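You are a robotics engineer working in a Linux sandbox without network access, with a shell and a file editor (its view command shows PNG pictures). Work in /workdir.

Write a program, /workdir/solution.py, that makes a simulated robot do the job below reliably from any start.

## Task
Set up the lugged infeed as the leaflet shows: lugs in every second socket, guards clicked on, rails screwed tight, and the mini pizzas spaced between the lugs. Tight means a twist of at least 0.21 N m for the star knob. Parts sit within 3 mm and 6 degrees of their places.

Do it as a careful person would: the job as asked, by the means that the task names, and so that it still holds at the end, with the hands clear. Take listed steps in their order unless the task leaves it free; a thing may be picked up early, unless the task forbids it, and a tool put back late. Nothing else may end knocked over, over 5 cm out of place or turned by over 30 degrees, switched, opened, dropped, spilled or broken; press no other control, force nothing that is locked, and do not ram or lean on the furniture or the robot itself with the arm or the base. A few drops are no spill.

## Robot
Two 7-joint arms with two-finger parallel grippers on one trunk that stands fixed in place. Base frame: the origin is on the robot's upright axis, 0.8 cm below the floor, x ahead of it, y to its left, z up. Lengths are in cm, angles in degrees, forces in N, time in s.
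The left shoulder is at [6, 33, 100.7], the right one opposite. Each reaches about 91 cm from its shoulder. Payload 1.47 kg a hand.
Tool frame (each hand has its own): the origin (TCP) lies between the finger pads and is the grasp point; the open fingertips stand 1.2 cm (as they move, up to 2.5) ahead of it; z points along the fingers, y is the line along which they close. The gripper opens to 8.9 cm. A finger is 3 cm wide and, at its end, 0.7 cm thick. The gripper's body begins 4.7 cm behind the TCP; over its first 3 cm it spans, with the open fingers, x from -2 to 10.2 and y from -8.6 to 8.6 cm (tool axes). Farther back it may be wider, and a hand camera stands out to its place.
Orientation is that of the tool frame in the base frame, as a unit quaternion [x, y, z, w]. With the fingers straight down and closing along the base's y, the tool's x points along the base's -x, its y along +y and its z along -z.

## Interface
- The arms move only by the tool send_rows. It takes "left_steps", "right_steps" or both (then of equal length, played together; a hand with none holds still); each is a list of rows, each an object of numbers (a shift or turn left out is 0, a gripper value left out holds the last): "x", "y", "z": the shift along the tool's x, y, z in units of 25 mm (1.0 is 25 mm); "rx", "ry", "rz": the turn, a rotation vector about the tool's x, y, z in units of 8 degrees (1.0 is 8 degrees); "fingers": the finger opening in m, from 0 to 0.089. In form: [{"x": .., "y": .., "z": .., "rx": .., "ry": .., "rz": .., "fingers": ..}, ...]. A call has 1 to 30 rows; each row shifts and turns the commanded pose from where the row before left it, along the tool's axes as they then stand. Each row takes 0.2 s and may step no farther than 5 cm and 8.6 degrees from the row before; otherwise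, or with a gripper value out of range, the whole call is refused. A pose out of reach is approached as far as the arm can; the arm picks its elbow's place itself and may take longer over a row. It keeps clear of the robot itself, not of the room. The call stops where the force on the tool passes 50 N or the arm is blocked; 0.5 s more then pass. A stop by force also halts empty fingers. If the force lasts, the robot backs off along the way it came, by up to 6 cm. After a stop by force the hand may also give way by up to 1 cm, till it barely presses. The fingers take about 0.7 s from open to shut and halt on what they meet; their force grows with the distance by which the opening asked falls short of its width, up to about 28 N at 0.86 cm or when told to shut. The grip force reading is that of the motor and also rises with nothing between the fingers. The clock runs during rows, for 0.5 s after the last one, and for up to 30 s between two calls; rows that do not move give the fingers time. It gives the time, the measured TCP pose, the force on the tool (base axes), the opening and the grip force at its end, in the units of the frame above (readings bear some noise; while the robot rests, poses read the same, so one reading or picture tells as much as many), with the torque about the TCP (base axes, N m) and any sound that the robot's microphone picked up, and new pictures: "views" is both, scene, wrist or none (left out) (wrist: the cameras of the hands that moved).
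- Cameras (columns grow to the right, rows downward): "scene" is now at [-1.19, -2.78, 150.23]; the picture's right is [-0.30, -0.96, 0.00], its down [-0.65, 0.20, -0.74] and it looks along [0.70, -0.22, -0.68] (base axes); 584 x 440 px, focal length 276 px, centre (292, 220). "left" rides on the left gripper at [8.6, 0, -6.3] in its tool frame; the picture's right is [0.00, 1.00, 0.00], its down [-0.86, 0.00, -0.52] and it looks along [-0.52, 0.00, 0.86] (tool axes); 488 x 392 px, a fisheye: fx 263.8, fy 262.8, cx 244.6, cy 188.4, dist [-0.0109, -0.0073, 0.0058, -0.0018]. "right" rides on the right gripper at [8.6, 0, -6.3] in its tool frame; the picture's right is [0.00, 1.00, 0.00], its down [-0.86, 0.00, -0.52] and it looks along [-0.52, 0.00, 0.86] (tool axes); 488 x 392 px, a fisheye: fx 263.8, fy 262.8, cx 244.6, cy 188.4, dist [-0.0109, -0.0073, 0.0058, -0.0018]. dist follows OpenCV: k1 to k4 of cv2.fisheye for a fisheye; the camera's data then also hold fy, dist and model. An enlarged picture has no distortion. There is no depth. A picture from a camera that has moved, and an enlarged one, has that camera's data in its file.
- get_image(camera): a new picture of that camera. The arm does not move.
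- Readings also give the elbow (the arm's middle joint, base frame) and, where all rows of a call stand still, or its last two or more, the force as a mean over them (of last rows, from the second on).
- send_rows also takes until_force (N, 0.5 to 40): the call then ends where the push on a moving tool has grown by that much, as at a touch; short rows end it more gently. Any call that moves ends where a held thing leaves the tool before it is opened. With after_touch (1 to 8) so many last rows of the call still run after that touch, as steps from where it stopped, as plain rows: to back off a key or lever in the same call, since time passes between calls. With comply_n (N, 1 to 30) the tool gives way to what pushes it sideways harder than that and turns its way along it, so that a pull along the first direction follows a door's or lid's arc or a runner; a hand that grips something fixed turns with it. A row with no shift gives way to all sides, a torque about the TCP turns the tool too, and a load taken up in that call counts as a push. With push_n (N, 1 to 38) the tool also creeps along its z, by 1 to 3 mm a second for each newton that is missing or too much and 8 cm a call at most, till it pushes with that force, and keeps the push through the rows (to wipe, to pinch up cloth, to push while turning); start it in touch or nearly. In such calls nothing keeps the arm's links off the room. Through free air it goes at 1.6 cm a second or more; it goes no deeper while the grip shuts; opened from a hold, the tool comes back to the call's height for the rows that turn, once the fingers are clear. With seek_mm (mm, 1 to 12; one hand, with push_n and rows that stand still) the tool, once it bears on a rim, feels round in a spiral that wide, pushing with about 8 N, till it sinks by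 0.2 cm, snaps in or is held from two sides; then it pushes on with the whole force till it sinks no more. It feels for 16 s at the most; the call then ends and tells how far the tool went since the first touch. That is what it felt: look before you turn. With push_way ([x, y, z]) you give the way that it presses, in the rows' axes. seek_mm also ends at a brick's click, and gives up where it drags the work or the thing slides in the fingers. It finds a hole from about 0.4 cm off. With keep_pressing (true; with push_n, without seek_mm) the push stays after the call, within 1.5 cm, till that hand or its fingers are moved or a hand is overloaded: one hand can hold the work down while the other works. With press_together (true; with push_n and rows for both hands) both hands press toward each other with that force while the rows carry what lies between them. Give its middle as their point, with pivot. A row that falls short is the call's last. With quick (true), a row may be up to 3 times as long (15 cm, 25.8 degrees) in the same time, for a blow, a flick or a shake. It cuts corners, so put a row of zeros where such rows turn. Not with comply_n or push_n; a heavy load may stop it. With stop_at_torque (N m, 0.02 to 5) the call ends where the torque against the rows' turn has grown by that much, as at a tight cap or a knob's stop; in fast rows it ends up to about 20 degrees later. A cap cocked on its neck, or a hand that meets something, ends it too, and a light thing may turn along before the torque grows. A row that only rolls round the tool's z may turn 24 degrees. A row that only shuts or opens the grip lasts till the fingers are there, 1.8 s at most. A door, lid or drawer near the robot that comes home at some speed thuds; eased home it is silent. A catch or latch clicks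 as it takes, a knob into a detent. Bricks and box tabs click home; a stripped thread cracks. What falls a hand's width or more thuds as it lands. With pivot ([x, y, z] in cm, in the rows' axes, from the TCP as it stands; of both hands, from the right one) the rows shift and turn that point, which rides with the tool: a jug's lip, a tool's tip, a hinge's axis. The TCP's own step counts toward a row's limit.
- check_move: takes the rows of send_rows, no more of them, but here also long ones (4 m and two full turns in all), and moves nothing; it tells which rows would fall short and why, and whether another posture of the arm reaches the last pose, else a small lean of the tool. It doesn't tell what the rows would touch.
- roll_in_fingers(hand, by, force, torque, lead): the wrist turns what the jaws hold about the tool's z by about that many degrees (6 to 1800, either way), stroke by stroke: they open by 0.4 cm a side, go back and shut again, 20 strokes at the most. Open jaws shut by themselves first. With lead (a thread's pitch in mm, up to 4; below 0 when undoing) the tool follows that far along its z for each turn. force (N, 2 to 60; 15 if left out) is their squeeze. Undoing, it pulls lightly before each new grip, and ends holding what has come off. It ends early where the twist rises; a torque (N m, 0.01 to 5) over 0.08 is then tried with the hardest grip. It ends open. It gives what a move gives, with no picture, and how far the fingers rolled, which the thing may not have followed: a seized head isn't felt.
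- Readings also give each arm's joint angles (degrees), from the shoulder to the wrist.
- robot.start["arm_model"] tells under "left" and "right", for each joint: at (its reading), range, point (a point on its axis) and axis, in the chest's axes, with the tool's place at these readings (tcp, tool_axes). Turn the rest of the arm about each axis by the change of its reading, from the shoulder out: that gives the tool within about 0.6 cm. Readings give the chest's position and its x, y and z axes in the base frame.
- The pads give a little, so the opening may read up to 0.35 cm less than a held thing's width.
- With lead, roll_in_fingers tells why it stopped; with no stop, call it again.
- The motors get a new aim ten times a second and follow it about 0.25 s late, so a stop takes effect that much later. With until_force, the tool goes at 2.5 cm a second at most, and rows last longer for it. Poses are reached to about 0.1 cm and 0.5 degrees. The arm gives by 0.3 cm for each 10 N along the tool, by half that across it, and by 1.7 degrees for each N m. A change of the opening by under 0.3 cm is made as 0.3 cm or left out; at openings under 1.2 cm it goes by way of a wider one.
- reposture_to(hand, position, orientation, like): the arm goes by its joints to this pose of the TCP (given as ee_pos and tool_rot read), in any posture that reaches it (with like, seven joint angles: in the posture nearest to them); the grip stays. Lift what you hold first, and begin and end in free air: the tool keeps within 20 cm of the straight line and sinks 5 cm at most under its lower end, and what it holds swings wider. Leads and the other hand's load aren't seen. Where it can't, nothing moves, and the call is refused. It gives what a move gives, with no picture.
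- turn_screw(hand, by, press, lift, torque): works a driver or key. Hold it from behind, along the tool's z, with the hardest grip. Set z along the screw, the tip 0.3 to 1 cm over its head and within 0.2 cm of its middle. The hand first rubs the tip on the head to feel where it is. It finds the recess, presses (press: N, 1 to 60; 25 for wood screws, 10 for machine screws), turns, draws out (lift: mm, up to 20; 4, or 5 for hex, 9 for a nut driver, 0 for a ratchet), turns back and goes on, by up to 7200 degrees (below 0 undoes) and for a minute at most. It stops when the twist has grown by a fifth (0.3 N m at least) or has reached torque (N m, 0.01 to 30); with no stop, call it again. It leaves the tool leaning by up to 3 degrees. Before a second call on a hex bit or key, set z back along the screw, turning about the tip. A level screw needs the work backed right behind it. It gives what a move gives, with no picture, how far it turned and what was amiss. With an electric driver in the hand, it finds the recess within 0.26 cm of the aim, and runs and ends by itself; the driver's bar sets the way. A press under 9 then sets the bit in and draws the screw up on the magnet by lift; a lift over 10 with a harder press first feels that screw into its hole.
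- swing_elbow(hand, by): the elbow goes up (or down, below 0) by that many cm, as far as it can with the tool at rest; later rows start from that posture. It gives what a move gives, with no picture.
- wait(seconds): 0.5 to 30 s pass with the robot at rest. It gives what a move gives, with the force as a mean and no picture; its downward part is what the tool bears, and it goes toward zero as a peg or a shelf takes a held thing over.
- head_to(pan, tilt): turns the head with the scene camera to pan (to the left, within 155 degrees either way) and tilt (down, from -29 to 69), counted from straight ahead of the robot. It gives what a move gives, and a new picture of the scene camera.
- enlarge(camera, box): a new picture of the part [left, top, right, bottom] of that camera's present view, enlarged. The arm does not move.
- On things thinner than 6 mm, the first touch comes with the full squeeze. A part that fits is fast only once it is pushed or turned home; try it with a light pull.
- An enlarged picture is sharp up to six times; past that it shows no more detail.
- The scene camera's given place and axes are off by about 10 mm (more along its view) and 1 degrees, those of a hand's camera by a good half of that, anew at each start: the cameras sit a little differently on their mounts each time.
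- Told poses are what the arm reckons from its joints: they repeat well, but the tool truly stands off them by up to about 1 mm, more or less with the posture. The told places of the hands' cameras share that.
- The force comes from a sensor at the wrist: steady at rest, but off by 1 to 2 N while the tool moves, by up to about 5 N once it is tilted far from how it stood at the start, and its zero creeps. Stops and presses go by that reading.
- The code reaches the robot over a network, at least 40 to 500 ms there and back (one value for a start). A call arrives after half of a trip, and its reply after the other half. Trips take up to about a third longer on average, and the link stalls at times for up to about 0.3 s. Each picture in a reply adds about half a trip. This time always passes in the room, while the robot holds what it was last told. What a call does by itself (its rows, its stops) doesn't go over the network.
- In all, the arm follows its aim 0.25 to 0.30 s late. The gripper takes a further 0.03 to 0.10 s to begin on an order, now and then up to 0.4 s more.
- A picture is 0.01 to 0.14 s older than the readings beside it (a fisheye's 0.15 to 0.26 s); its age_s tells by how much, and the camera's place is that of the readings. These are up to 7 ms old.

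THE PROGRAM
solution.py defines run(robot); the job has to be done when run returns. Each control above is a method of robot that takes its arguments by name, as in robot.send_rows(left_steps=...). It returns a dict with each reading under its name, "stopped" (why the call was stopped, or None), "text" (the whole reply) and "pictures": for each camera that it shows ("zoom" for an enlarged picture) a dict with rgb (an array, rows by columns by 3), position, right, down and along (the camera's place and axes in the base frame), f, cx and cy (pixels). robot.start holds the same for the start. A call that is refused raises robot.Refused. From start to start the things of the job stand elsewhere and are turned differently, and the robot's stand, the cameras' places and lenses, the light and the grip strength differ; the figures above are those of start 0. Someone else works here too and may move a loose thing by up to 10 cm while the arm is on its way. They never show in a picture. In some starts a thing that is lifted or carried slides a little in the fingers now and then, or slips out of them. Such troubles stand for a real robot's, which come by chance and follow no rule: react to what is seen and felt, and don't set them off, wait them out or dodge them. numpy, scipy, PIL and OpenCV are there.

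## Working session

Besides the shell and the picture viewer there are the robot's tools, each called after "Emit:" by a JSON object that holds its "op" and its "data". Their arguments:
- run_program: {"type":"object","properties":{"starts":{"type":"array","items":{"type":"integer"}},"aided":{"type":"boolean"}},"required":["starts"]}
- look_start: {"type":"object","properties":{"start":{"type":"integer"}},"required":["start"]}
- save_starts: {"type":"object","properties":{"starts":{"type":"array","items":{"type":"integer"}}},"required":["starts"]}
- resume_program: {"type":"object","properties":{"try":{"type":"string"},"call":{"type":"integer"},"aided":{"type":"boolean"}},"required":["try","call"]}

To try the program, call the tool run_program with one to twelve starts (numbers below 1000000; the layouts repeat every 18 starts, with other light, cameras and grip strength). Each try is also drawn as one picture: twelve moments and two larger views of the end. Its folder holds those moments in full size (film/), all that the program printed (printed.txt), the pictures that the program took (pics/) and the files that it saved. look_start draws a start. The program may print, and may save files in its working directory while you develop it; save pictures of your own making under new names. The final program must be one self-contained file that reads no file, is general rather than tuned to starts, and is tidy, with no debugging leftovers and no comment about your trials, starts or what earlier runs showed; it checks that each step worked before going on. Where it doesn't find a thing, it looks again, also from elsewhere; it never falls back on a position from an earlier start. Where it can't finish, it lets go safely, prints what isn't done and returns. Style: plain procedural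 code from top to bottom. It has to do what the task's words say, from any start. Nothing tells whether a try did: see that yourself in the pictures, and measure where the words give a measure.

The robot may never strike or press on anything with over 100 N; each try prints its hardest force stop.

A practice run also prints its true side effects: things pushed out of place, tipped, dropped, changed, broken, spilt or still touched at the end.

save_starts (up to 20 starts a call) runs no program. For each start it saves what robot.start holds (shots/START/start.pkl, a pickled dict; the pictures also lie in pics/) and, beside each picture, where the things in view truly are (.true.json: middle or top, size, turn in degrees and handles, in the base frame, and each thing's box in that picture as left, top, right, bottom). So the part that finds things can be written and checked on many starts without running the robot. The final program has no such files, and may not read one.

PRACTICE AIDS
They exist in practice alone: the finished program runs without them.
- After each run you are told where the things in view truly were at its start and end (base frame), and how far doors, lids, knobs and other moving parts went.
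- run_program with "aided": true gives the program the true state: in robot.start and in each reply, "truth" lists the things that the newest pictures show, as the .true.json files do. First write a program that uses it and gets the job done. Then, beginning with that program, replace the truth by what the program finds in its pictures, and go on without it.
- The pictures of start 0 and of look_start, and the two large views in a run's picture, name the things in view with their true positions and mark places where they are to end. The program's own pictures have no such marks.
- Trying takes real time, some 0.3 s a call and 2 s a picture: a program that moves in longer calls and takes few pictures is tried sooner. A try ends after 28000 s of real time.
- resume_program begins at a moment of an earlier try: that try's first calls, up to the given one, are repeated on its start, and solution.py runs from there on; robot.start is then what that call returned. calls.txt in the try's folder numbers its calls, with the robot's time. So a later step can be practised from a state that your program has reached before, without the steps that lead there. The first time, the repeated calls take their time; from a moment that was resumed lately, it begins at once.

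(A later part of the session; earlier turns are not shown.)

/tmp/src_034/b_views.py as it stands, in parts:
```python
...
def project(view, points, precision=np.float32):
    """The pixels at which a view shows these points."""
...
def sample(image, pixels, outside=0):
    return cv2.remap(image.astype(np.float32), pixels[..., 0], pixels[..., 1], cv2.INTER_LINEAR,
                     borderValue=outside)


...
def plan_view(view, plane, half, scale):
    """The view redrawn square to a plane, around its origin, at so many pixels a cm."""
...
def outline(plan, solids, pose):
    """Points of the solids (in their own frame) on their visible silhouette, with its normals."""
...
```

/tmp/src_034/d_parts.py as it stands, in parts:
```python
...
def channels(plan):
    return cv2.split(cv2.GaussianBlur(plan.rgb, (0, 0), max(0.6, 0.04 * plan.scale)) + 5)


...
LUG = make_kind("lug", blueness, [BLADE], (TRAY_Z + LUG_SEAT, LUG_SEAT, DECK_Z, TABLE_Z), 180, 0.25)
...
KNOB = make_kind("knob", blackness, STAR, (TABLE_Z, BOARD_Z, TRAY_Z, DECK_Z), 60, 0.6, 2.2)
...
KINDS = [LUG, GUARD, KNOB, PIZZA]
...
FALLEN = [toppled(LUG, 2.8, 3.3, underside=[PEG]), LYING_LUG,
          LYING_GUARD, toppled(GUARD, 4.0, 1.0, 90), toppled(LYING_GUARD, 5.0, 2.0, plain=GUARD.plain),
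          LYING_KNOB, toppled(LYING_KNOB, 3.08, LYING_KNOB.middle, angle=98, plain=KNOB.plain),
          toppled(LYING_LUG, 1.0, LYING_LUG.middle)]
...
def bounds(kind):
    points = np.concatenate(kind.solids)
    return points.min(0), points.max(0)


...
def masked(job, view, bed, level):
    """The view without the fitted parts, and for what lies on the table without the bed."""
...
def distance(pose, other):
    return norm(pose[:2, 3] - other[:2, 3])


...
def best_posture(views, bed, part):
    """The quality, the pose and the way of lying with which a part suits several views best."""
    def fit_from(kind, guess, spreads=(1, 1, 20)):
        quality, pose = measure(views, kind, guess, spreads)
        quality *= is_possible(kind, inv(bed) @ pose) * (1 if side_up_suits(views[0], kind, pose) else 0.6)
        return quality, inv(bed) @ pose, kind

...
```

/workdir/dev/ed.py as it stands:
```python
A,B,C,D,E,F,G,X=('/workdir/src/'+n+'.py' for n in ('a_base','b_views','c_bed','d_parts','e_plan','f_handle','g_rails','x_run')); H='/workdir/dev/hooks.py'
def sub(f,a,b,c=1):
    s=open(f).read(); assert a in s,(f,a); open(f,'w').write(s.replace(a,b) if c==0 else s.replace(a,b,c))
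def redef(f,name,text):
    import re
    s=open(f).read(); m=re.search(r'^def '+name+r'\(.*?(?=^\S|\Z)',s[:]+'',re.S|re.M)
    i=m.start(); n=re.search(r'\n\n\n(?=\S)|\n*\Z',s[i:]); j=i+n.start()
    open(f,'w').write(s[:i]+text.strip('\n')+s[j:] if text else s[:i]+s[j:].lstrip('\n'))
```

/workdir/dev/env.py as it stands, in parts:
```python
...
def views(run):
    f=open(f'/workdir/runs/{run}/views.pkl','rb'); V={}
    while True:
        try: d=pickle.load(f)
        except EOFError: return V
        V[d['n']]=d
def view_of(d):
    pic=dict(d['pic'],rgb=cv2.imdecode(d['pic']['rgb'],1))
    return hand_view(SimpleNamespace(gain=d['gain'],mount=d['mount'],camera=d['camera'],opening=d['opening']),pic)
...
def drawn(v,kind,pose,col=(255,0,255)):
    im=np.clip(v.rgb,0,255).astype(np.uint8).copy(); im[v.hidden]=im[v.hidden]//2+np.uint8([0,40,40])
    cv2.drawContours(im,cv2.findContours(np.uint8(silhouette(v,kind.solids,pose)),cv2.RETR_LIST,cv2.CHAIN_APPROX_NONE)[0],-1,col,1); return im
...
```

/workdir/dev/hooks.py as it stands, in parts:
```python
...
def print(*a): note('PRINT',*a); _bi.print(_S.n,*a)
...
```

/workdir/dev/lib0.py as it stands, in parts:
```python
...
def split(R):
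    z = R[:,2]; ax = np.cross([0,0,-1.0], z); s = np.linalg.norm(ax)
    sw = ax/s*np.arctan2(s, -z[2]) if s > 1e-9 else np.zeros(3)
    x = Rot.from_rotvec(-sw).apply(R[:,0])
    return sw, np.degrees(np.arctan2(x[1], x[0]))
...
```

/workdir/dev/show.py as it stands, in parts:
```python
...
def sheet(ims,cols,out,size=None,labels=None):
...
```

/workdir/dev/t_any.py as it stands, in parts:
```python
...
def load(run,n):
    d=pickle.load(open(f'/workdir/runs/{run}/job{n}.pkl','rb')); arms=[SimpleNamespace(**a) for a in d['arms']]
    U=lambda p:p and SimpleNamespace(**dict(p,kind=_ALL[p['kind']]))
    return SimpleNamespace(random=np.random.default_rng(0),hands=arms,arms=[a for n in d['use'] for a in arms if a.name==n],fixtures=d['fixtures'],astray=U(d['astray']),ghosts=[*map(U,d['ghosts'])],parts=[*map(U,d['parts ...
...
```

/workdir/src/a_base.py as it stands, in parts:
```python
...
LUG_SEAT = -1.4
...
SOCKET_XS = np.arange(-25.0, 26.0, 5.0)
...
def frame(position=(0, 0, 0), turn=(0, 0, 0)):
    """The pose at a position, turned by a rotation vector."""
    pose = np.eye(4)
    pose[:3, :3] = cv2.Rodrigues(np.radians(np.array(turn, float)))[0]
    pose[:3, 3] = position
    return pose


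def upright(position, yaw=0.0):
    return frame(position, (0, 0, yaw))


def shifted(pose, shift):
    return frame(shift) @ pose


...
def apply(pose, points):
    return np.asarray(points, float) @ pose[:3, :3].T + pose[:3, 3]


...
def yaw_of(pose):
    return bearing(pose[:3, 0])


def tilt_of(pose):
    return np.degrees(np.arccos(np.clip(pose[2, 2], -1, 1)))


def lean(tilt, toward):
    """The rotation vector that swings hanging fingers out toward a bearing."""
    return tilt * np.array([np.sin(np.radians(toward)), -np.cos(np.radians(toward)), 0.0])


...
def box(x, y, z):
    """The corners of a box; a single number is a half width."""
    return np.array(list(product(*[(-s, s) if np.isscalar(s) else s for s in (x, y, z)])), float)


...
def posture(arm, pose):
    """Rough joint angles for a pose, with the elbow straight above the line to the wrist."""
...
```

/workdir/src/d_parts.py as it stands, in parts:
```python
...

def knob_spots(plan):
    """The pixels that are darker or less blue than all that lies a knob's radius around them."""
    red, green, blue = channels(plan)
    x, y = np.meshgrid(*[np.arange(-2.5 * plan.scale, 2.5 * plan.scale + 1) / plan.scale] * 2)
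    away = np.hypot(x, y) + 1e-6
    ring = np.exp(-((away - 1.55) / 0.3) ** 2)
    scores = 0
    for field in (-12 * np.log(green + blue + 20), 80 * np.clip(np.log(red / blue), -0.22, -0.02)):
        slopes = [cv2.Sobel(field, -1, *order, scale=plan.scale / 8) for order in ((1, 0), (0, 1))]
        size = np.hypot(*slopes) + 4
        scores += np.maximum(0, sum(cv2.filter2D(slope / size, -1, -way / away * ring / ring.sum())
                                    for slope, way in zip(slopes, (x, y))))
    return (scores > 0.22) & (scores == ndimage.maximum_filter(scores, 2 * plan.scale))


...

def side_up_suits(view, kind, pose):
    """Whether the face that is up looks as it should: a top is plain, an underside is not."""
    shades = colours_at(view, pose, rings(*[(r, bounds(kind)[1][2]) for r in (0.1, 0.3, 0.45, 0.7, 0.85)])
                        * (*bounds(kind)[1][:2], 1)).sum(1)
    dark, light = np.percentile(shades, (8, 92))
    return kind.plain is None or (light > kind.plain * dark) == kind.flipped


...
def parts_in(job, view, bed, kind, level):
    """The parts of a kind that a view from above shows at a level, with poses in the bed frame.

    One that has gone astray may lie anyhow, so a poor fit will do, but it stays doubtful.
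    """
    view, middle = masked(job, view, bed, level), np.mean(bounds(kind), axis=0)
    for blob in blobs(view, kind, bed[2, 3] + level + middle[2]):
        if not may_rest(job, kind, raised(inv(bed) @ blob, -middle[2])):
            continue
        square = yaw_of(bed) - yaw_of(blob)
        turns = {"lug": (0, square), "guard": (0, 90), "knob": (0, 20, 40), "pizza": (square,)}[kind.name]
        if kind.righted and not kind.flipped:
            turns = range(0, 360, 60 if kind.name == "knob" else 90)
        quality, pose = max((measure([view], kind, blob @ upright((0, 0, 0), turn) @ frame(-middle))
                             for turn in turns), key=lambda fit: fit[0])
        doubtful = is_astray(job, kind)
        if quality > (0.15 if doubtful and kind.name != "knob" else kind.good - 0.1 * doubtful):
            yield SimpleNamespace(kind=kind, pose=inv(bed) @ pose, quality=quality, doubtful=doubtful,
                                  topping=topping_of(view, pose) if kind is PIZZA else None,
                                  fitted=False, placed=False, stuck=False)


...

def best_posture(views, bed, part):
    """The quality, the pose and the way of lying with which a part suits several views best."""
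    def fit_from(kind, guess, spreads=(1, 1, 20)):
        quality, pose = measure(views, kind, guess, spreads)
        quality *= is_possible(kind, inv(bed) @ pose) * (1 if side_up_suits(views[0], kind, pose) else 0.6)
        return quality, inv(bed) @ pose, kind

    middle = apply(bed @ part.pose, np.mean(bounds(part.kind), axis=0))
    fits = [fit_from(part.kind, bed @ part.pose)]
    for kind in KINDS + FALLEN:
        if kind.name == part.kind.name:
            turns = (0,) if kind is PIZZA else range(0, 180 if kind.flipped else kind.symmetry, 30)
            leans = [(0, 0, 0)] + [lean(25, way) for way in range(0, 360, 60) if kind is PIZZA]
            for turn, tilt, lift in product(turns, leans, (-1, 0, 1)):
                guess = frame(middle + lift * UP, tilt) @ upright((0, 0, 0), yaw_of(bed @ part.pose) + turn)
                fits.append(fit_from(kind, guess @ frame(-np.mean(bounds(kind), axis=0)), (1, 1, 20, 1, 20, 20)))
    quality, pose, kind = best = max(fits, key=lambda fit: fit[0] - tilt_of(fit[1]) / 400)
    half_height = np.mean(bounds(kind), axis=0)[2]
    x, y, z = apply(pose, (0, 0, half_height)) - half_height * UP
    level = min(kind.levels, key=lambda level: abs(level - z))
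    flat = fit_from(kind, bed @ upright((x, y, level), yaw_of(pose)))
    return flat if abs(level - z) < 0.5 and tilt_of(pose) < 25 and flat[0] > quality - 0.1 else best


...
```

View /workdir/runs/038_start79/film.png

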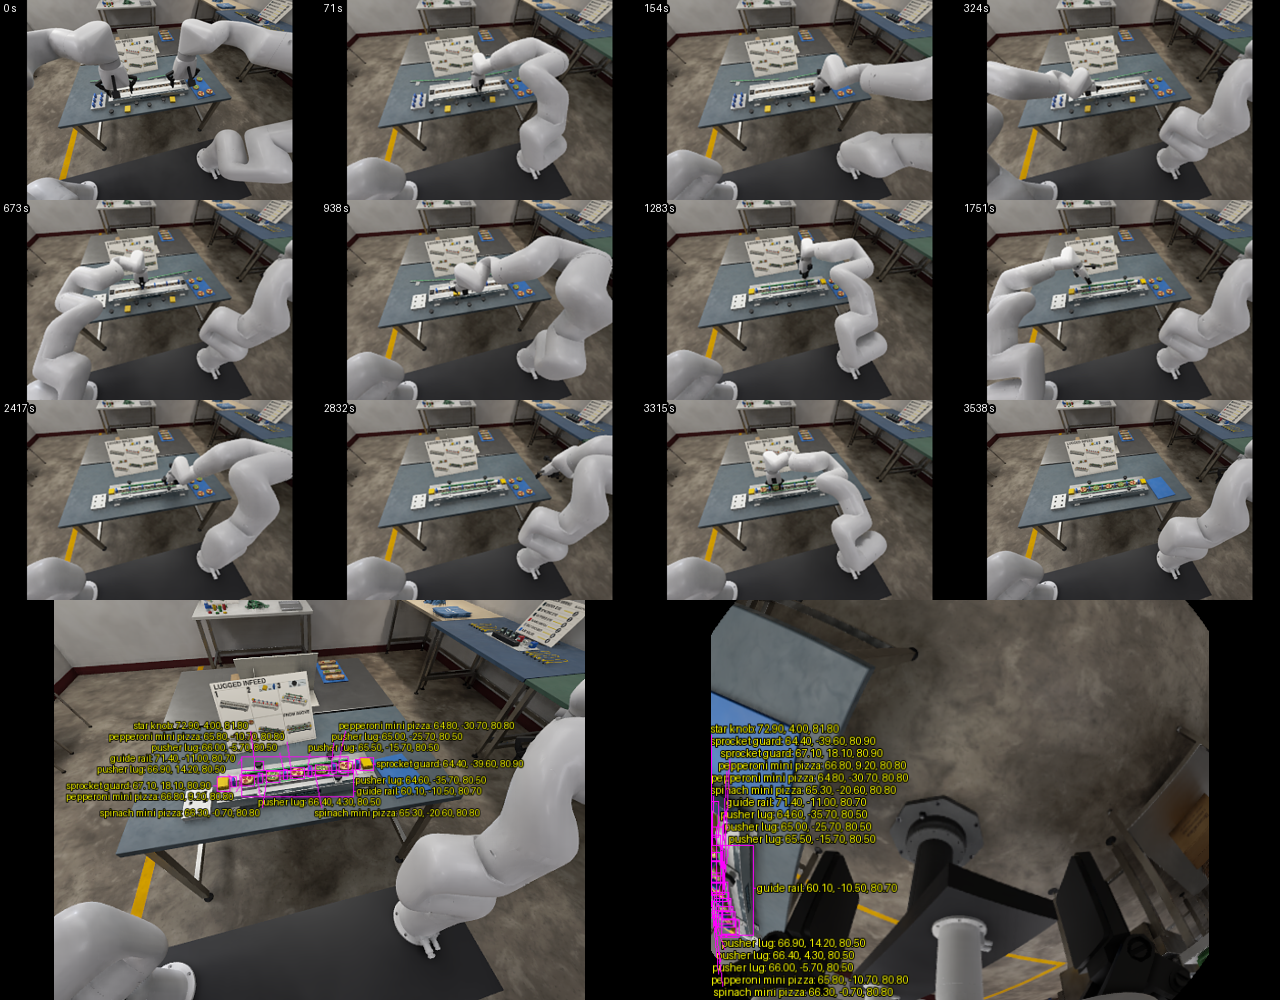

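```bash
cd /workdir && sed -n 28,200p src/b_views.py; cat src/c_bed.py
```

```text
    return np.stack([lens["cx"] + lens["f"] * x * scale,
                     lens["cy"] + lens.get("fy", lens["f"]) * y * scale], -1).astype(precision)


def sample(image, pixels, outside=0):
    return cv2.remap(image.astype(np.float32), pixels[..., 0], pixels[..., 1], cv2.INTER_LINEAR,
                     borderValue=outside)


def silhouette(view, solids, pose, margin=0):
    """The pixels that convex pieces cover."""
    canvas = np.zeros(view.rgb.shape[:2], np.uint8)
    for solid in solids:
        hull = cv2.convexHull(project(view, apply(pose, solid)))
        cv2.fillConvexPoly(canvas, np.round(hull * 16).astype(np.int32), 1, shift=4)
    return cv2.dilate(canvas, disc(margin)) > 0


def disc(radius):
    return cv2.getStructuringElement(cv2.MORPH_ELLIPSE, (2 * radius + 1, 2 * radius + 1))


def told_pose(picture):
    axes = np.column_stack([picture["right"], picture["down"], picture["along"]])
    return frame(picture["position"], Rotation.from_matrix(axes).as_rotvec(degrees=True))


def scene_view(picture):
    return SimpleNamespace(lens=picture, rgb=picture["rgb"], pose=told_pose(picture),
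                           hidden=np.zeros(picture["rgb"].shape[:2], bool))


def hand_view(arm, picture):
    """A hand camera's picture with its true place, even colours and the gripper masked."""
    view = scene_view(picture)
    view.rgb = (picture["rgb"] * arm.gain).astype(np.float32)
    view.told = view.pose
    view.pose = view.told @ arm.mount
    view.tool = view.told @ inv(arm.camera)
    view.hidden = silhouette(view, gripper_solids(arm.opening)[:8], view.tool, 3)
    rows, columns = np.indices(view.hidden.shape)
    view.hidden |= rows > picture["cy"] + 0.6 * picture["f"]
    view.hidden |= np.hypot(rows - picture["cy"], columns - picture["cx"]) > picture["f"]
    return view


def look(arm):
    return hand_view(arm, arm.robot.get_image(camera=arm.name)["pictures"][arm.name])


def look_closely(arm, points):
    """An enlarged view that just holds these points."""
    whole = SimpleNamespace(lens=arm.lens, pose=arm.pose @ arm.camera @ arm.mount)
    size = np.array(arm.lens["rgb"].shape[1::-1])
    pixels = np.clip(project(whole, points), 0, size)
    half = np.clip(np.ptp(pixels, axis=0).max() / 2, 45, 150)
    middle = np.clip((pixels.min(0) + pixels.max(0)) / 2, half, size - half)
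    reply = arm.robot.enlarge(camera=arm.name, box=[int(v) for v in (*middle - half, *middle + half)])
    return hand_view(arm, reply["pictures"]["zoom"])


def plan_view(view, plane, half, scale):
    """The view redrawn square to a plane, around its origin, at so many pixels a cm."""
    xs, ys = (np.arange(-round(h * scale), round(h * scale) + 1) / scale for h in half)
    pixels = project(view, apply(plane, np.stack(np.meshgrid(xs, ys, 0.0), -1)[:, :, 0]))
    eye = apply(inv(plane), view.pose[:3, 3])
    lens = {"f": -eye[2] * scale, "cx": (eye[0] - xs[0]) * scale, "cy": (eye[1] - ys[0]) * scale}
    return SimpleNamespace(lens=lens, pose=plane @ frame(eye), rgb=sample(view.rgb, pixels),
                           hidden=sample(view.hidden, pixels, 1) > 0.01, scale=scale,
                           corner=plane @ frame((xs[0], ys[0], 0)))


def point_at(plan, column, row):
    return apply(plan.corner, (column / plan.scale, row / plan.scale, 0))


def outline(plan, solids, pose):
    """Points of the solids (in their own frame) on their visible silhouette, with its normals."""
    points, normals = [], []
    for solid in solids:
        corners = solid[cv2.convexHull(project(plan, apply(pose, solid)), returnPoints=False)[:, 0]]
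        corners = np.r_[corners, corners[:1]]
        sides = np.diff(project(plan, apply(pose, corners)), axis=0)
        run = np.r_[0, np.cumsum(norm(sides, axis=1))]
        steps = np.arange(0, run[-1], 0.12 * plan.scale)
        sides = sides[np.searchsorted(run, steps, "right") - 1]
        points.append(np.column_stack([np.interp(steps, run, axis) for axis in corners.T]))
        normals.append(sides[:, ::-1] * np.float32((1, -1)) / norm(sides, axis=1, keepdims=True))
    points, normals = np.concatenate(points), np.concatenate(normals)
    beyond = project(plan, apply(pose, points)) + 2 * normals
    free = sample(silhouette(plan, solids, pose) | plan.hidden, beyond[None], 1)[0] < 0.5
    return points[free], normals[free]


def edges_near(plan, pixels, normals, reach):
    """How far along each normal the plan's field falls most steeply, in cm; NaN where it hardly does."""
    steps = np.arange(-round(reach * plan.scale) - 1, round(reach * plan.scale) + 2, dtype=np.float32)
    inner, outer = (sample(plan.field, pixels[:, None] + (steps[:, None] + side) * normals[:, None])
                    for side in (-0.08 * plan.scale, 0.08 * plan.scale))
    before, fall, after = ((inner - outer)[:, k:len(steps) - 2 + k] for k in range(3))
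    merit = ((fall > before) & (fall >= after) & (fall > 1)) * np.abs(fall) ** 0.5
    best = np.arange(len(pixels)), (merit / (1 + (steps[1:-1] / steps[-1]) ** 2)).argmax(1)
    gaps = steps[1:-1] + (before - after) / np.minimum(2 * (before - 2 * fall + after), -1e-6)
    return np.where(merit[best] > 0, gaps[best] / plan.scale, np.nan)


def fit_outline(plans, solids, place, spreads, finest):
    """Finds the changes for which the solids at place(changes) lie on the edges of the plans' fields.

    Gives the share of the outline that does so, and the pose.
    """
    changes, spreads = np.zeros(len(spreads)), np.array(spreads, float)
    for reach in np.maximum((0.8, 0.5, 0.3, 0.2, 0.15), finest):
        pose, traces = place(changes * spreads), []
        for plan in plans:
            points, normals = outline(plan, solids, pose)
            if len(points) < 6:
                return 0.0, pose
            pixels = project(plan, apply(pose, points))
            gaps = np.nan_to_num(edges_near(plan, pixels, normals, reach), nan=1e3)
            traces.append((plan, points, normals / plan.scale, pixels + gaps[:, None] * plan.scale * normals))

        def misfit(trial):
            moved = place(trial * spreads)
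            misses = np.concatenate([((edges - project(plan, apply(moved, points), float)) * normals).sum(1)
                                     for plan, points, normals, edges in traces]) / (0.6 * reach)
            return np.r_[misses / np.hypot(1, misses), 0.5 * trial]

        result = least_squares(misfit, changes, method="lm", max_nfev=10 * len(changes) + 10)
        changes = result.x
    return np.mean(np.abs(result.fun[:-len(changes)]) < 0.75), place(changes * spreads)


# ---------------------------------------------------------------- measuring the bed

def bed_patterns():
    """How bright the bed and how brown its chain look from above, at two pixels a cm."""
    x, y = np.abs(np.meshgrid(np.arange(-66, 67) / 2, np.arange(-22, 23) / 2))
    brown = 1.0 * ((np.abs(wrap(x, 5)) < 1.55) & (x < 27) & (y < 1.45))
    bright = 1.0 * ((x < BED_HALF[0]) & (y < BED_HALF[1])) - brown
    bright[(np.abs(x - BLOCK_X) < 1.65) & (y < 2.15)] = -1.5
    return [cv2.GaussianBlur(pattern.astype(np.float32), (0, 0), 0.7)
            for pattern in (bright, brown[20:-20, 12:-12])]


def match_bed(view, guess, leeway, yaws, heights):
    """The score and the pose at which the bed's patterns suit a view best."""
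    bright, brown = bed_patterns()
    results = []
    for yaw, height in product(yaws, heights):
        plane = guess @ upright((0, 0, height), yaw)
        plan = plan_view(view, plane, (33 + leeway, 11 + leeway), 2)
        plan.rgb[plan.hidden] = view.rgb[::8, ::8].mean((0, 1))
        grain = np.indices(plan.hidden.shape, np.float32).sum(0) % 2
        warmth = (plan.rgb[..., 0] - plan.rgb[..., 2]) / (plan.rgb.sum(2) + 30) + 0.02 * grain
        scores = (cv2.matchTemplate(plan.rgb.mean(2) + 20 * grain, bright, cv2.TM_CCOEFF_NORMED)
                  + cv2.matchTemplate(warmth[20:-20, 12:-12], brown, cv2.TM_CCOEFF_NORMED))
        _, score, _, (column, row) = cv2.minMaxLoc(scores / 2)
        middle = point_at(plan, column + 66, row + 22)
        across = bearing(middle) - 90
        results.append((score, upright(middle, across + wrap(yaw_of(plane) - across, 180))))
    return max(results, key=lambda result: result[0])


def bed_in_scene(view):
    """The score and the rough pose of the bed in the scene camera's view."""
    ahead = apply(upright((0, 0, WORK_HEIGHT), bearing(view.pose[:3, 2])), (65, 0, 0))
    _, bed = match_bed(view, upright(ahead), 40, np.arange(0, 180, 2.5), (-6, -3, 0, 3))
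    return match_bed(view, bed, 6, np.arange(-2, 2.1, 0.5), range(-4, 5))


def socket_middle(view, guess):
    """The middle of the empty socket's brown top near a pose, or None."""
    plan = plan_view(view, guess, (3.8, 3.8), 30)
    red, _, blue = cv2.split(cv2.GaussianBlur(plan.rgb, (0, 0), 1.2) + 5)
    brown = (red > 1.1 * blue) & (red < 1.9 * blue) & ~plan.hidden
    if brown.mean() < 0.06:
        return None
    brown &= np.abs(np.log(red / np.percentile(red[brown], 60))) < 0.16
    x, y = np.abs(np.meshgrid(*[np.arange(-55, 56) / 30] * 2))
    ring = (x < 1.55) & (y < 1.45) & ((x > 0.67) | (y > 0.88))
    scores = cv2.matchTemplate(np.float32(brown), np.float32(1.5 * ring - 0.5), cv2.TM_CCORR)
    scores = cv2.GaussianBlur(scores, (0, 0), 2) / ring.sum()
    _, score, _, (column, row) = cv2.minMaxLoc(scores)
    if score < 0.62 or plan.hidden[row:row + 111, column:column + 111].any():
        return None
    row, column = ndimage.center_of_mass(np.maximum(scores - 0.95 * score, 0))
    return point_at(plan, column + 55, row + 55)


def socket_marks(view, bed):
    """The empty sockets in a view: their places in the bed frame, and where they seem to be."""
    marks = [((x, 0, 0), socket_middle(view, bed @ frame((x, 0, 0)))) for x in SOCKET_XS]
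    marks = [mark for mark in marks if mark[1] is not None]
    return np.reshape(marks, (-1, 2, 3)).transpose(1, 0, 2)


def adjust(arm, sightings, height_spread=20):
    """Solves for the camera's mount and the bed's pose; gives the usual misfit in cm."""
    def unpack(values):
        return frame(values[:3], values[3:6]), arm.bed @ upright(values[6:9], values[9])

    def misses(values):
        mount, bed = unpack(values)
        found = []
        for (view, places, marks), sag in zip(sightings, values[10:].reshape(-1, 3)):
            rays = apply(inv(view.pose), marks)
            expected = apply(inv(view.told @ mount), apply(bed, places) + sag)
            found.append(np.cross(expected, rays / norm(rays, axis=1, keepdims=True)))
        return np.concatenate(found)

    spreads = np.r_[[0.6] * 6, 20, 20, height_spread, 20, [0.035] * 3 * len(sightings)]
    values = least_squares(lambda v: np.r_[misses(v).ravel() / 0.025, v / spreads],
                           np.zeros(len(spreads)), loss="soft_l1", f_scale=2, x_scale=0.1).x
    misfit = np.median(norm(misses(values), axis=1))
    arm.mount, arm.bed = unpack(values)
    return misfit


def viewpoint(arm, place, height, turn=0, tilt=20, back=0):
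    """A tool pose with the camera this high over a place in the bed frame, looking back at it."""
    point = apply(arm.bed, place)
    heading = yaw_of(arm.bed) + 90 + turn
    tilt *= np.clip((norm((point - arm.shoulder)[:2]) - 30) / 25, 0, 1)
    pose = tool_pose((0, 0, 0), heading, lean(tilt, heading))
    eye = apply(upright(point, heading), (back, 0, height))
    return within_reach(arm, shifted(pose, eye - (pose @ arm.camera)[:3, 3]))


def find_bed(robot, arms):
    """The bed's rough pose, from the scene camera once the arms are out of its way."""
    pan, tilt = robot.start["head pan, tilt"]
    for arm in arms:
        arm.bed = upright((0, 0, WORK_HEIGHT), pan) @ upright((65, 0, 0), -90)
        park(arm)
    for turn in (0, -30, 30, -60, 60):
        reply = robot.head_to(pan=pan + turn, tilt=48 if turn else tilt)
        score, bed = bed_in_scene(scene_view(reply["pictures"]["scene"]))
        if score > 0.48:
            return bed
    raise Unfinished("the infeed was not found")


def feel_deck(arm):
    """Corrects the bed's height by a light touch on its deck."""
    tool = fingertips_on(arm, apply(arm.bed, (7 * arm.side, -5.3, DECK_Z)), 2)
    go(arm, raised(tool, HOVER), 2)
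    move(arm, raised(tool, 1.5))
    arm.bed = raised(arm.bed, lower(arm, tool, 3, 1.0))


def calibrate(arm):
    """Measures the bed with this arm's camera, and with it how that camera sits on the hand."""
    near = [x for x in SOCKET_XS[1:-1] if norm((apply(arm.bed, (x, 0, 0)) - arm.shoulder)[:2]) < 80]
    first, middle, last = near[0], np.mean(near), near[-1]
    for x, height in ((middle, 33), (first, 28), (last, 28)):
        go(arm, viewpoint(arm, (x, 0, 0), height, tilt=28), FULL_OPENING)
        view = look(arm)
        score, bed = match_bed(view, arm.bed, 14, np.arange(-5, 5.1), np.arange(-6, 6.1, 0.5))
        if score > 0.45:
            break
    else:
        raise Unfinished("the infeed was not found from above")
    table = plan_view(view, bed @ frame((x, 14, TABLE_Z)), (15, 3), 2)
    arm.bed, arm.gain = bed, TABLE_COLOUR / np.median(table.rgb[~table.hidden], axis=0)
    view = hand_view(arm, view.lens)
    sightings = [(view, *socket_marks(view, arm.bed))]
    for x, turn, tilt, back in ((middle, 0, 35, -3), (first, 0, 0, 7), (last, 0, 0, 7),
                                (last, 90, 0, 7), (first, 90, 0, 7),
                                (first, -90, 0, 7), (last, -90, 0, 7)):
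        adjust(arm, sightings)
        go(arm, viewpoint(arm, (x, 0, 0), 16, turn, tilt, back), FULL_OPENING)
        view = look_closely(arm, apply(arm.bed, box((x - 7.5, x + 7.5), 2.5, (0,))))
        sightings.append((view, *socket_marks(view, arm.bed)))
    if sum(len(marks) > 1 for _, _, marks in sightings) < 5 or adjust(arm, sightings) > 0.06:
        raise Unfinished("the infeed could not be measured")
    feel_deck(arm)
    adjust(arm, sightings, 0.02)
```

```bash
cd /workdir && cat dev/t_post.py; cat dev/show.py | head -30; grep -h " go " runs/034*/log.txt | sed 's/.*go \([a-z]*\) (\([^)]*\)).*at(\([^ ]*\) .*/\2 \3/' | awk '{t=substr($3,2); if (t<128) print int(t), $4}' | sort -n | awk '{printf "%s  ", $0}' | cut -c1-1500; echo; grep -c "best_posture.*knob" runs/0*/log.txt | grep -v ":0" | tr '\n' ' '
```

```text
exec(open('/workdir/dev/env.py').read())
import re
ALL=KINDS+FALLEN
for run in sys.argv[2:]:
    V=views(run); L=open(f'runs/{run}/log.txt').read().splitlines(); last=None
    for i,l in enumerate(L):
        if 'best_posture' in l and 'true' in L[i+3]:
            n=int(l[:4]); m=re.search(r' (\w+)(?:#(\d))?\((\S+),(\S+),(\S+) y(\S+) t\S+\)\?\S+ +-> \((\S+?),\((.*)\)',l)
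            if not m or not re.match(sys.argv[1],m[1]) or float(m[7])<.55: continue
            tr=L[i+3].split('true')[1]; c=np.array(re.search(r'\[(.*)\]',tr)[1].split(),float)
            if last is not None and norm(c-last)<1.2: continue
            last=c
            K=FALLEN[int(m[2])] if m[2] else [k for k in KINDS if k.name==m[1]][0]
            P=upright([float(m[k]) for k in (3,4,5)],float(m[6])); ns=sorted(k for k in V if k<=n)[-3:]; b=V[n]['bed']
            job=SimpleNamespace(parts=[SimpleNamespace(kind=LUG,fitted=True,pose=upright((round(l[0]/5)*5,0,LUG_SEAT))) for t in V[n]['truth'] for l in [apply(inv(b),t['centre'])] if 'lug' in t['name'] and t['tilt']<3 and abs(l[1])<.4 and abs(l[0])<26])
            q,p,k=best_posture([masked(job,view_of(V[k]),b,P[2,3]) for k in ns],b,SimpleNamespace(kind=K,pose=P))
            print(run[:3],run[9:],n,k.name,[x is k for x in ALL].index(True)-5,f'q{q:.2f} err',apply(p,np.mean(bounds(k),0))-c,f't{tilt_of(p):.0f} true t',tr.split()[-1],'| was',m[7],m[8].split()[-1])
import pickle,sys,numpy as np,cv2
from PIL import Image, ImageDraw
def sheet(ims,cols,out,size=None,labels=None):
    ims=[Image.fromarray(np.clip(i,0,255).astype(np.uint8)).convert('RGB') for i in ims]
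    if size: ims=[i.resize((size,int(size*i.height/i.width)),Image.LANCZOS) for i in ims]
    w=max(i.width for i in ims); h=max(i.height for i in ims)
    M=Image.new('RGB',(w*cols,h*((len(ims)+cols-1)//cols)))
    for k,i in enumerate(ims):
        if labels: ImageDraw.Draw(i).text((3,3),str(labels[k]),fill=(255,0,255))
        M.paste(i,(w*(k%cols),h*(k//cols)))
    M.save(out)

runs/022_start13/log.txt:1 runs/022_start22/log.txt:16 runs/022_start6/log.txt:11 runs/022_start9/log.txt:6 runs/025_start36/log.txt:95 runs/025_start41/log.txt:22 runs/025_start43/log.txt:30 runs/025_start46/log.txt:4 runs/029_start47/log.txt:2 runs/029_start51/log.txt:4 runs/029_start53/log.txt:1 runs/029_start54/log.txt:3 runs/034_start71/log.txt:1 runs/038_start72/log.txt:10 runs/038_start73/log.txt:19 runs/038_start74/log.txt:33 runs/038_start75/log.txt:113 runs/038_start77/log.txt:2 runs/038_start78/log.txt:3 runs/038_start79/log.txt:19 runs/038_start80/log.txt:20 
```

```bash
cd /workdir && cat > dev/k_set.py <<'P'
exec(open('/workdir/dev/env.py').read())
import re,os
S=[]
for run in sorted(os.listdir('runs')):
    if run[:3] not in('022','025','029','034','038') or not os.path.exists(f'runs/{run}/log.txt'): continue
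    L=open(f'runs/{run}/log.txt').read().splitlines(); V=None; seen=[]
    for i,l in enumerate(L):
        m=re.search(r'best_posture.* knob(?:#(\d))?\((\S+),(\S+),(\S+) y(\S+) t\S+\)\?(\S+) +-> \((\S+?),',l)
        if not m: continue
        P=upright([float(m[k]) for k in (2,3,4)],float(m[5]))
        if any(distance(P,s)<1.5 for s in seen) or P[1,3]>24: continue
        seen.append(P); V=V or views(run); n=int(l[:4]); ns=sorted(k for k in V if k<=n)[-3:]
        S.append(dict(run=run,n=n,kind=m[1],pose=P,q0=float(m[6]),q=float(m[7]),views=[dict(V[k],truth=None) for k in ns]))
pickle.dump(S,open('dev/knobs.pkl','wb')); print(len(S))
sheet([view_of(s['views'][0]).rgb for s in S],16,'dev/o.png',100,[f"{i} {s['q']:.2f}" for i,s in enumerate(S)])
P
python3 dev/k_set.py
```

```text
177
```

View /workdir/dev/o.png

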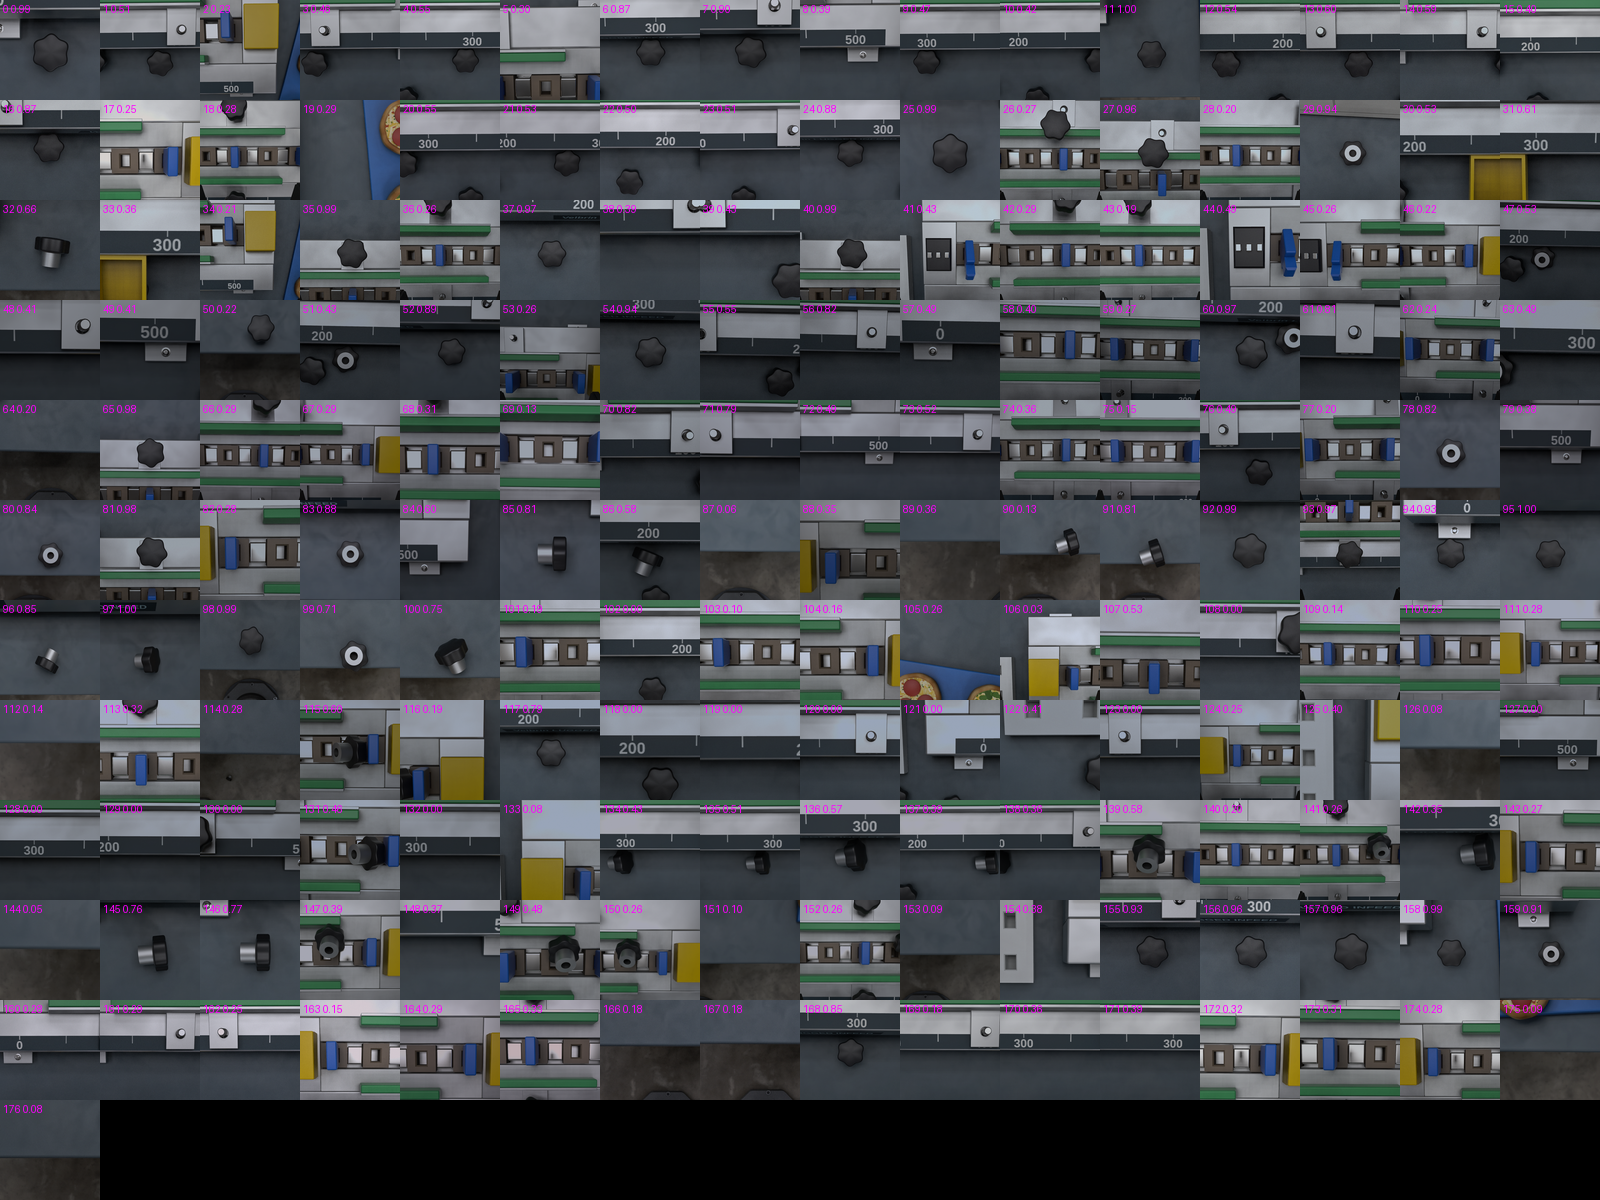

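```bash
cd /workdir && cat > dev/t_kn.py <<'P'
exec(open('/workdir/dev/env.py').read())
from multiprocessing import Pool
S=pickle.load(open('dev/knobs.pkl','rb')); ALL=KINDS+FALLEN
job=SimpleNamespace(parts=[SimpleNamespace(kind=LUG,fitted=True,pose=upright((x,0,LUG_SEAT))) for x in SOCKET_XS[::2]])
def one(i):
    cv2.setNumThreads(1)
    s=S[i]; b=s['views'][0]['bed']; K=FALLEN[int(s['kind'])] if s['kind'] else KNOB
    if K.name!='knob': K=KNOB
    V=[masked(job,view_of(v),b,s['pose'][2,3]) for v in s['views']]; t=time.time()
    q,p,k=best_posture(V,b,SimpleNamespace(kind=K,pose=s['pose']))
    lab=f"{i} k{[x is k for x in ALL].index(True)-4} q{q:.2f} t{tilt_of(p):.0f} z{p[2,3]:.1f}"
    ims=[]
    for v in V:
        c=project(v,apply(b@p,box(2.3,2.3,(1.4,)))); lo=np.maximum(c.mean(0)-np.ptp(c,axis=0).max()*.55,0).astype(int); n=int(np.ptp(c,axis=0).max()*1.1)
        v=SimpleNamespace(**dict(vars(v),rgb=255*(v.rgb/255).clip(0,1)**.7))
        im=drawn(v,k,b@p)[lo[1]:lo[1]+n,lo[0]:lo[0]+n]
        ims.append(cv2.resize(im,(130,130),interpolation=cv2.INTER_AREA) if im.size else np.zeros((130,130,3)))
    return lab,ims,time.time()-t
HARD=[32,85,86,91,96,97,100,115,131,139,147,149,136,142,145,146,29,51,78,99,159,94,168,117]
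I=HARD if len(sys.argv)<2 else eval(sys.argv[1])
R=Pool(2).map(one,I); print(' | '.join(r[0] for r in R),np.mean([r[2] for r in R]))
sheet([i for r in R for i in r[1]],12,'dev/o.png',None,[l for r in R for l in (r[0],'','')])
P
OMP_NUM_THREADS=1 python3 dev/t_kn.py
```

```text
32 k5 q0.65 t22 z-4.6 | 85 k5 q0.80 t8 z-4.7 | 86 k6 q0.33 t0 z-3.9 | 91 k5 q0.81 t28 z-4.6 | 96 k5 q0.83 t22 z-5.0 | 97 k-2 q1.00 t63 z-4.0 | 100 k5 q0.76 t34 z-4.4 | 115 k5 q0.61 t28 z-0.2 | 131 k5 q0.45 t8 z0.8 | 139 k6 q0.58 t4 z0.8 | 147 k6 q0.29 t0 z0.3 | 149 k5 q0.48 t8 z0.8 | 136 k5 q0.55 t13 z-3.0 | 142 k5 q0.46 t10 z-4.4 | 145 k5 q0.75 t29 z-4.7 | 146 k5 q0.76 t24 z-4.7 | 29 k6 q0.94 t4 z-4.4 | 51 k5 q0.41 t0 z-3.9 | 78 k6 q0.84 t11 z-4.5 | 99 k6 q0.70 t0 z-4.7 | 159 k6 q0.91 t4 z-4.4 | 94 k-2 q0.88 t0 z-4.7 | 168 k-2 q0.85 t0 z-4.7 | 117 k-2 q0.79 t0 z-4.7 12.50078065196673
```

View /workdir/dev/o.png

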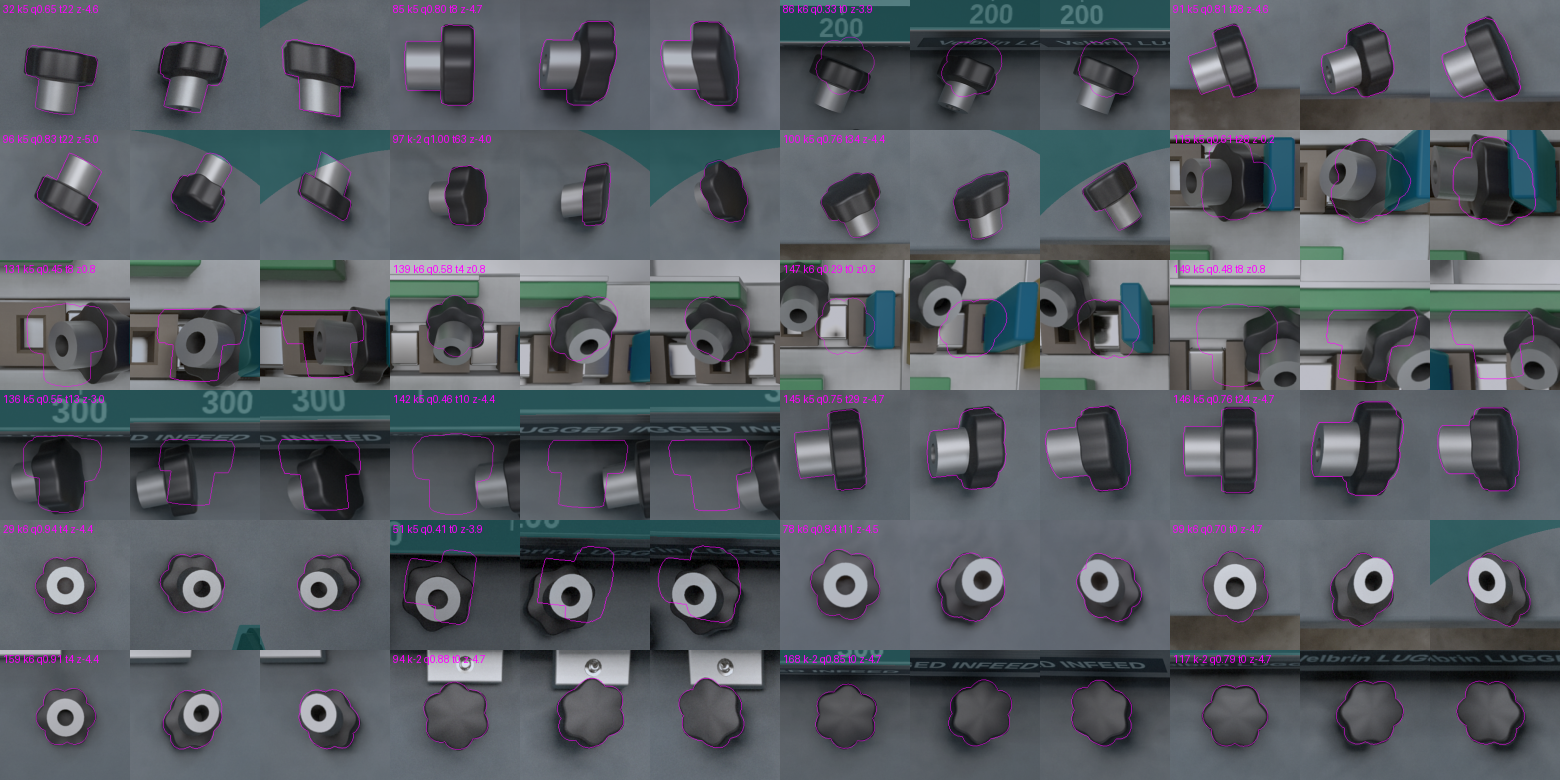

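```bash
cd /workdir && cp -r src /tmp/src_038 && cat > /tmp/e.py <<'P'
exec(open('/workdir/dev/ed.py').read())
sub(D,'''def knob_spots(plan):''','''def falls(plan, field):
    """The way in which a field falls at each pixel, with a length that nears 1 at a clear edge."""
    slopes = np.dstack([cv2.Sobel(field, -1, *order, scale=plan.scale / 8) for order in ((1, 0), (0, 1))])
    return -slopes / (norm(slopes, axis=2, keepdims=True) + 4)


def knob_spots(plan):''')
sub(D,'''        slopes = [cv2.Sobel(field, -1, *order, scale=plan.scale / 8) for order in ((1, 0), (0, 1))]
        size = np.hypot(*slopes) + 4
        scores += np.maximum(0, sum(cv2.filter2D(slope / size, -1, -way / away * ring / ring.sum())
                                    for slope, way in zip(slopes, (x, y))))
''','''        scores += np.maximum(0, sum(cv2.filter2D(fall, -1, way / away * ring / ring.sum())
                                    for fall, way in zip(cv2.split(falls(plan, field)), (x, y))))
''')
sub(D,'''def best_posture(views, bed, part):''','''def rough_postures(views, bed, part):
    """Ways of lying and poses near a doubtful part, those whose outlines lie best on edges first."""
    middle = apply(bed @ part.pose, middle_of(part.kind))
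    plans = [plan_view(view, upright(middle), (7, 7), 5) for view in views]
    edges = [falls(plan, part.kind.colour(*channels(plan))[0]) * ~plan.hidden[..., None] for plan in plans]
    shifts = box(*[np.arange(-2.4, 2.5, 0.24)] * 2, np.arange(-1.8, 1.9, 0.6))
    leans = [(0, 0, 0)] + [lean(28, way) for way in range(0, 360, 60)]
    found = []
    for kind, turn, tilt in product(KINDS + FALLEN, range(0, 360, 20), leans):
        if kind.name == part.kind.name and turn < kind.symmetry:
            guess = upright(middle, yaw_of(bed @ part.pose) + turn) @ frame(turn=tilt) @ frame(-middle_of(kind))
            scores = np.zeros(len(shifts))
            for plan, edge in zip(plans, edges):
                plan.hidden[:] = False
                points, normals = outline(plan, kind.solids, guess)
                moves = project(plan, middle + shifts) - project(plan, middle)
                pixels = project(plan, apply(guess, points)) + moves[:, None]
                scores += (sample(edge, pixels) * normals).sum(2).mean(1)
            found.append((scores.max(), kind, shifted(guess, shifts[scores.argmax()])))
    return [posture[1:] for posture in sorted(found, key=lambda posture: -posture[0])]


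def best_posture(views, bed, part):''')
s=open(D).read(); i=s.index("    middle = apply(bed @ part.pose, np.mean(bounds(part.kind), axis=0))\n    fits"); j=s.index("    quality, pose, kind = best = max(fits")
s=s[:i]+'''    fits = [fit_from(part.kind, bed @ part.pose)]
    fits += [fit_from(*posture, (1, 1, 20, 1, 20, 20)) for posture in rough_postures(views, bed, part)[:25]]
'''+s[j:]
s=s.replace('np.mean(bounds(kind), axis=0)','middle_of(kind)').replace('''def side_up_suits(''','''def middle_of(kind):
    return np.mean(bounds(kind), axis=0)


def side_up_suits(''')
open(D,'w').write(s)
P
python3 /tmp/e.py; grep -n "np.mean(bounds" src/*.py; OMP_NUM_THREADS=1 python3 dev/t_kn.py
```

```text
src/d_parts.py:117:    return np.mean(bounds(kind), axis=0)
32 k5 q0.69 t29 z-4.6 | 85 k5 q0.79 t8 z-4.7 | 86 k5 q0.45 t31 z-4.9 | 91 k5 q0.82 t30 z-4.6 | 96 k5 q0.86 t32 z-4.7 | 97 k-2 q1.00 t63 z-4.0 | 100 k5 q0.75 t30 z-4.4 | 115 k5 q0.61 t22 z0.9 | 131 k5 q0.65 t16 z-0.9 | 139 k6 q0.59 t4 z0.8 | 147 k6 q0.41 t0 z0.3 | 149 k6 q0.62 t9 z0.8 | 136 k5 q0.52 t18 z-3.1 | 142 k5 q0.55 t22 z-4.2 | 145 k5 q0.75 t23 z-4.7 | 146 k5 q0.76 t30 z-4.6 | 29 k6 q0.94 t4 z-4.4 | 51 k5 q0.67 t60 z-4.7 | 78 k6 q0.83 t12 z-4.5 | 99 k6 q0.71 t0 z-4.7 | 159 k6 q0.80 t0 z-4.7 | 94 k-2 q0.88 t0 z-4.7 | 168 k-2 q0.85 t0 z-4.7 | 117 k-2 q0.79 t0 z-4.7 17.86507737636566
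```

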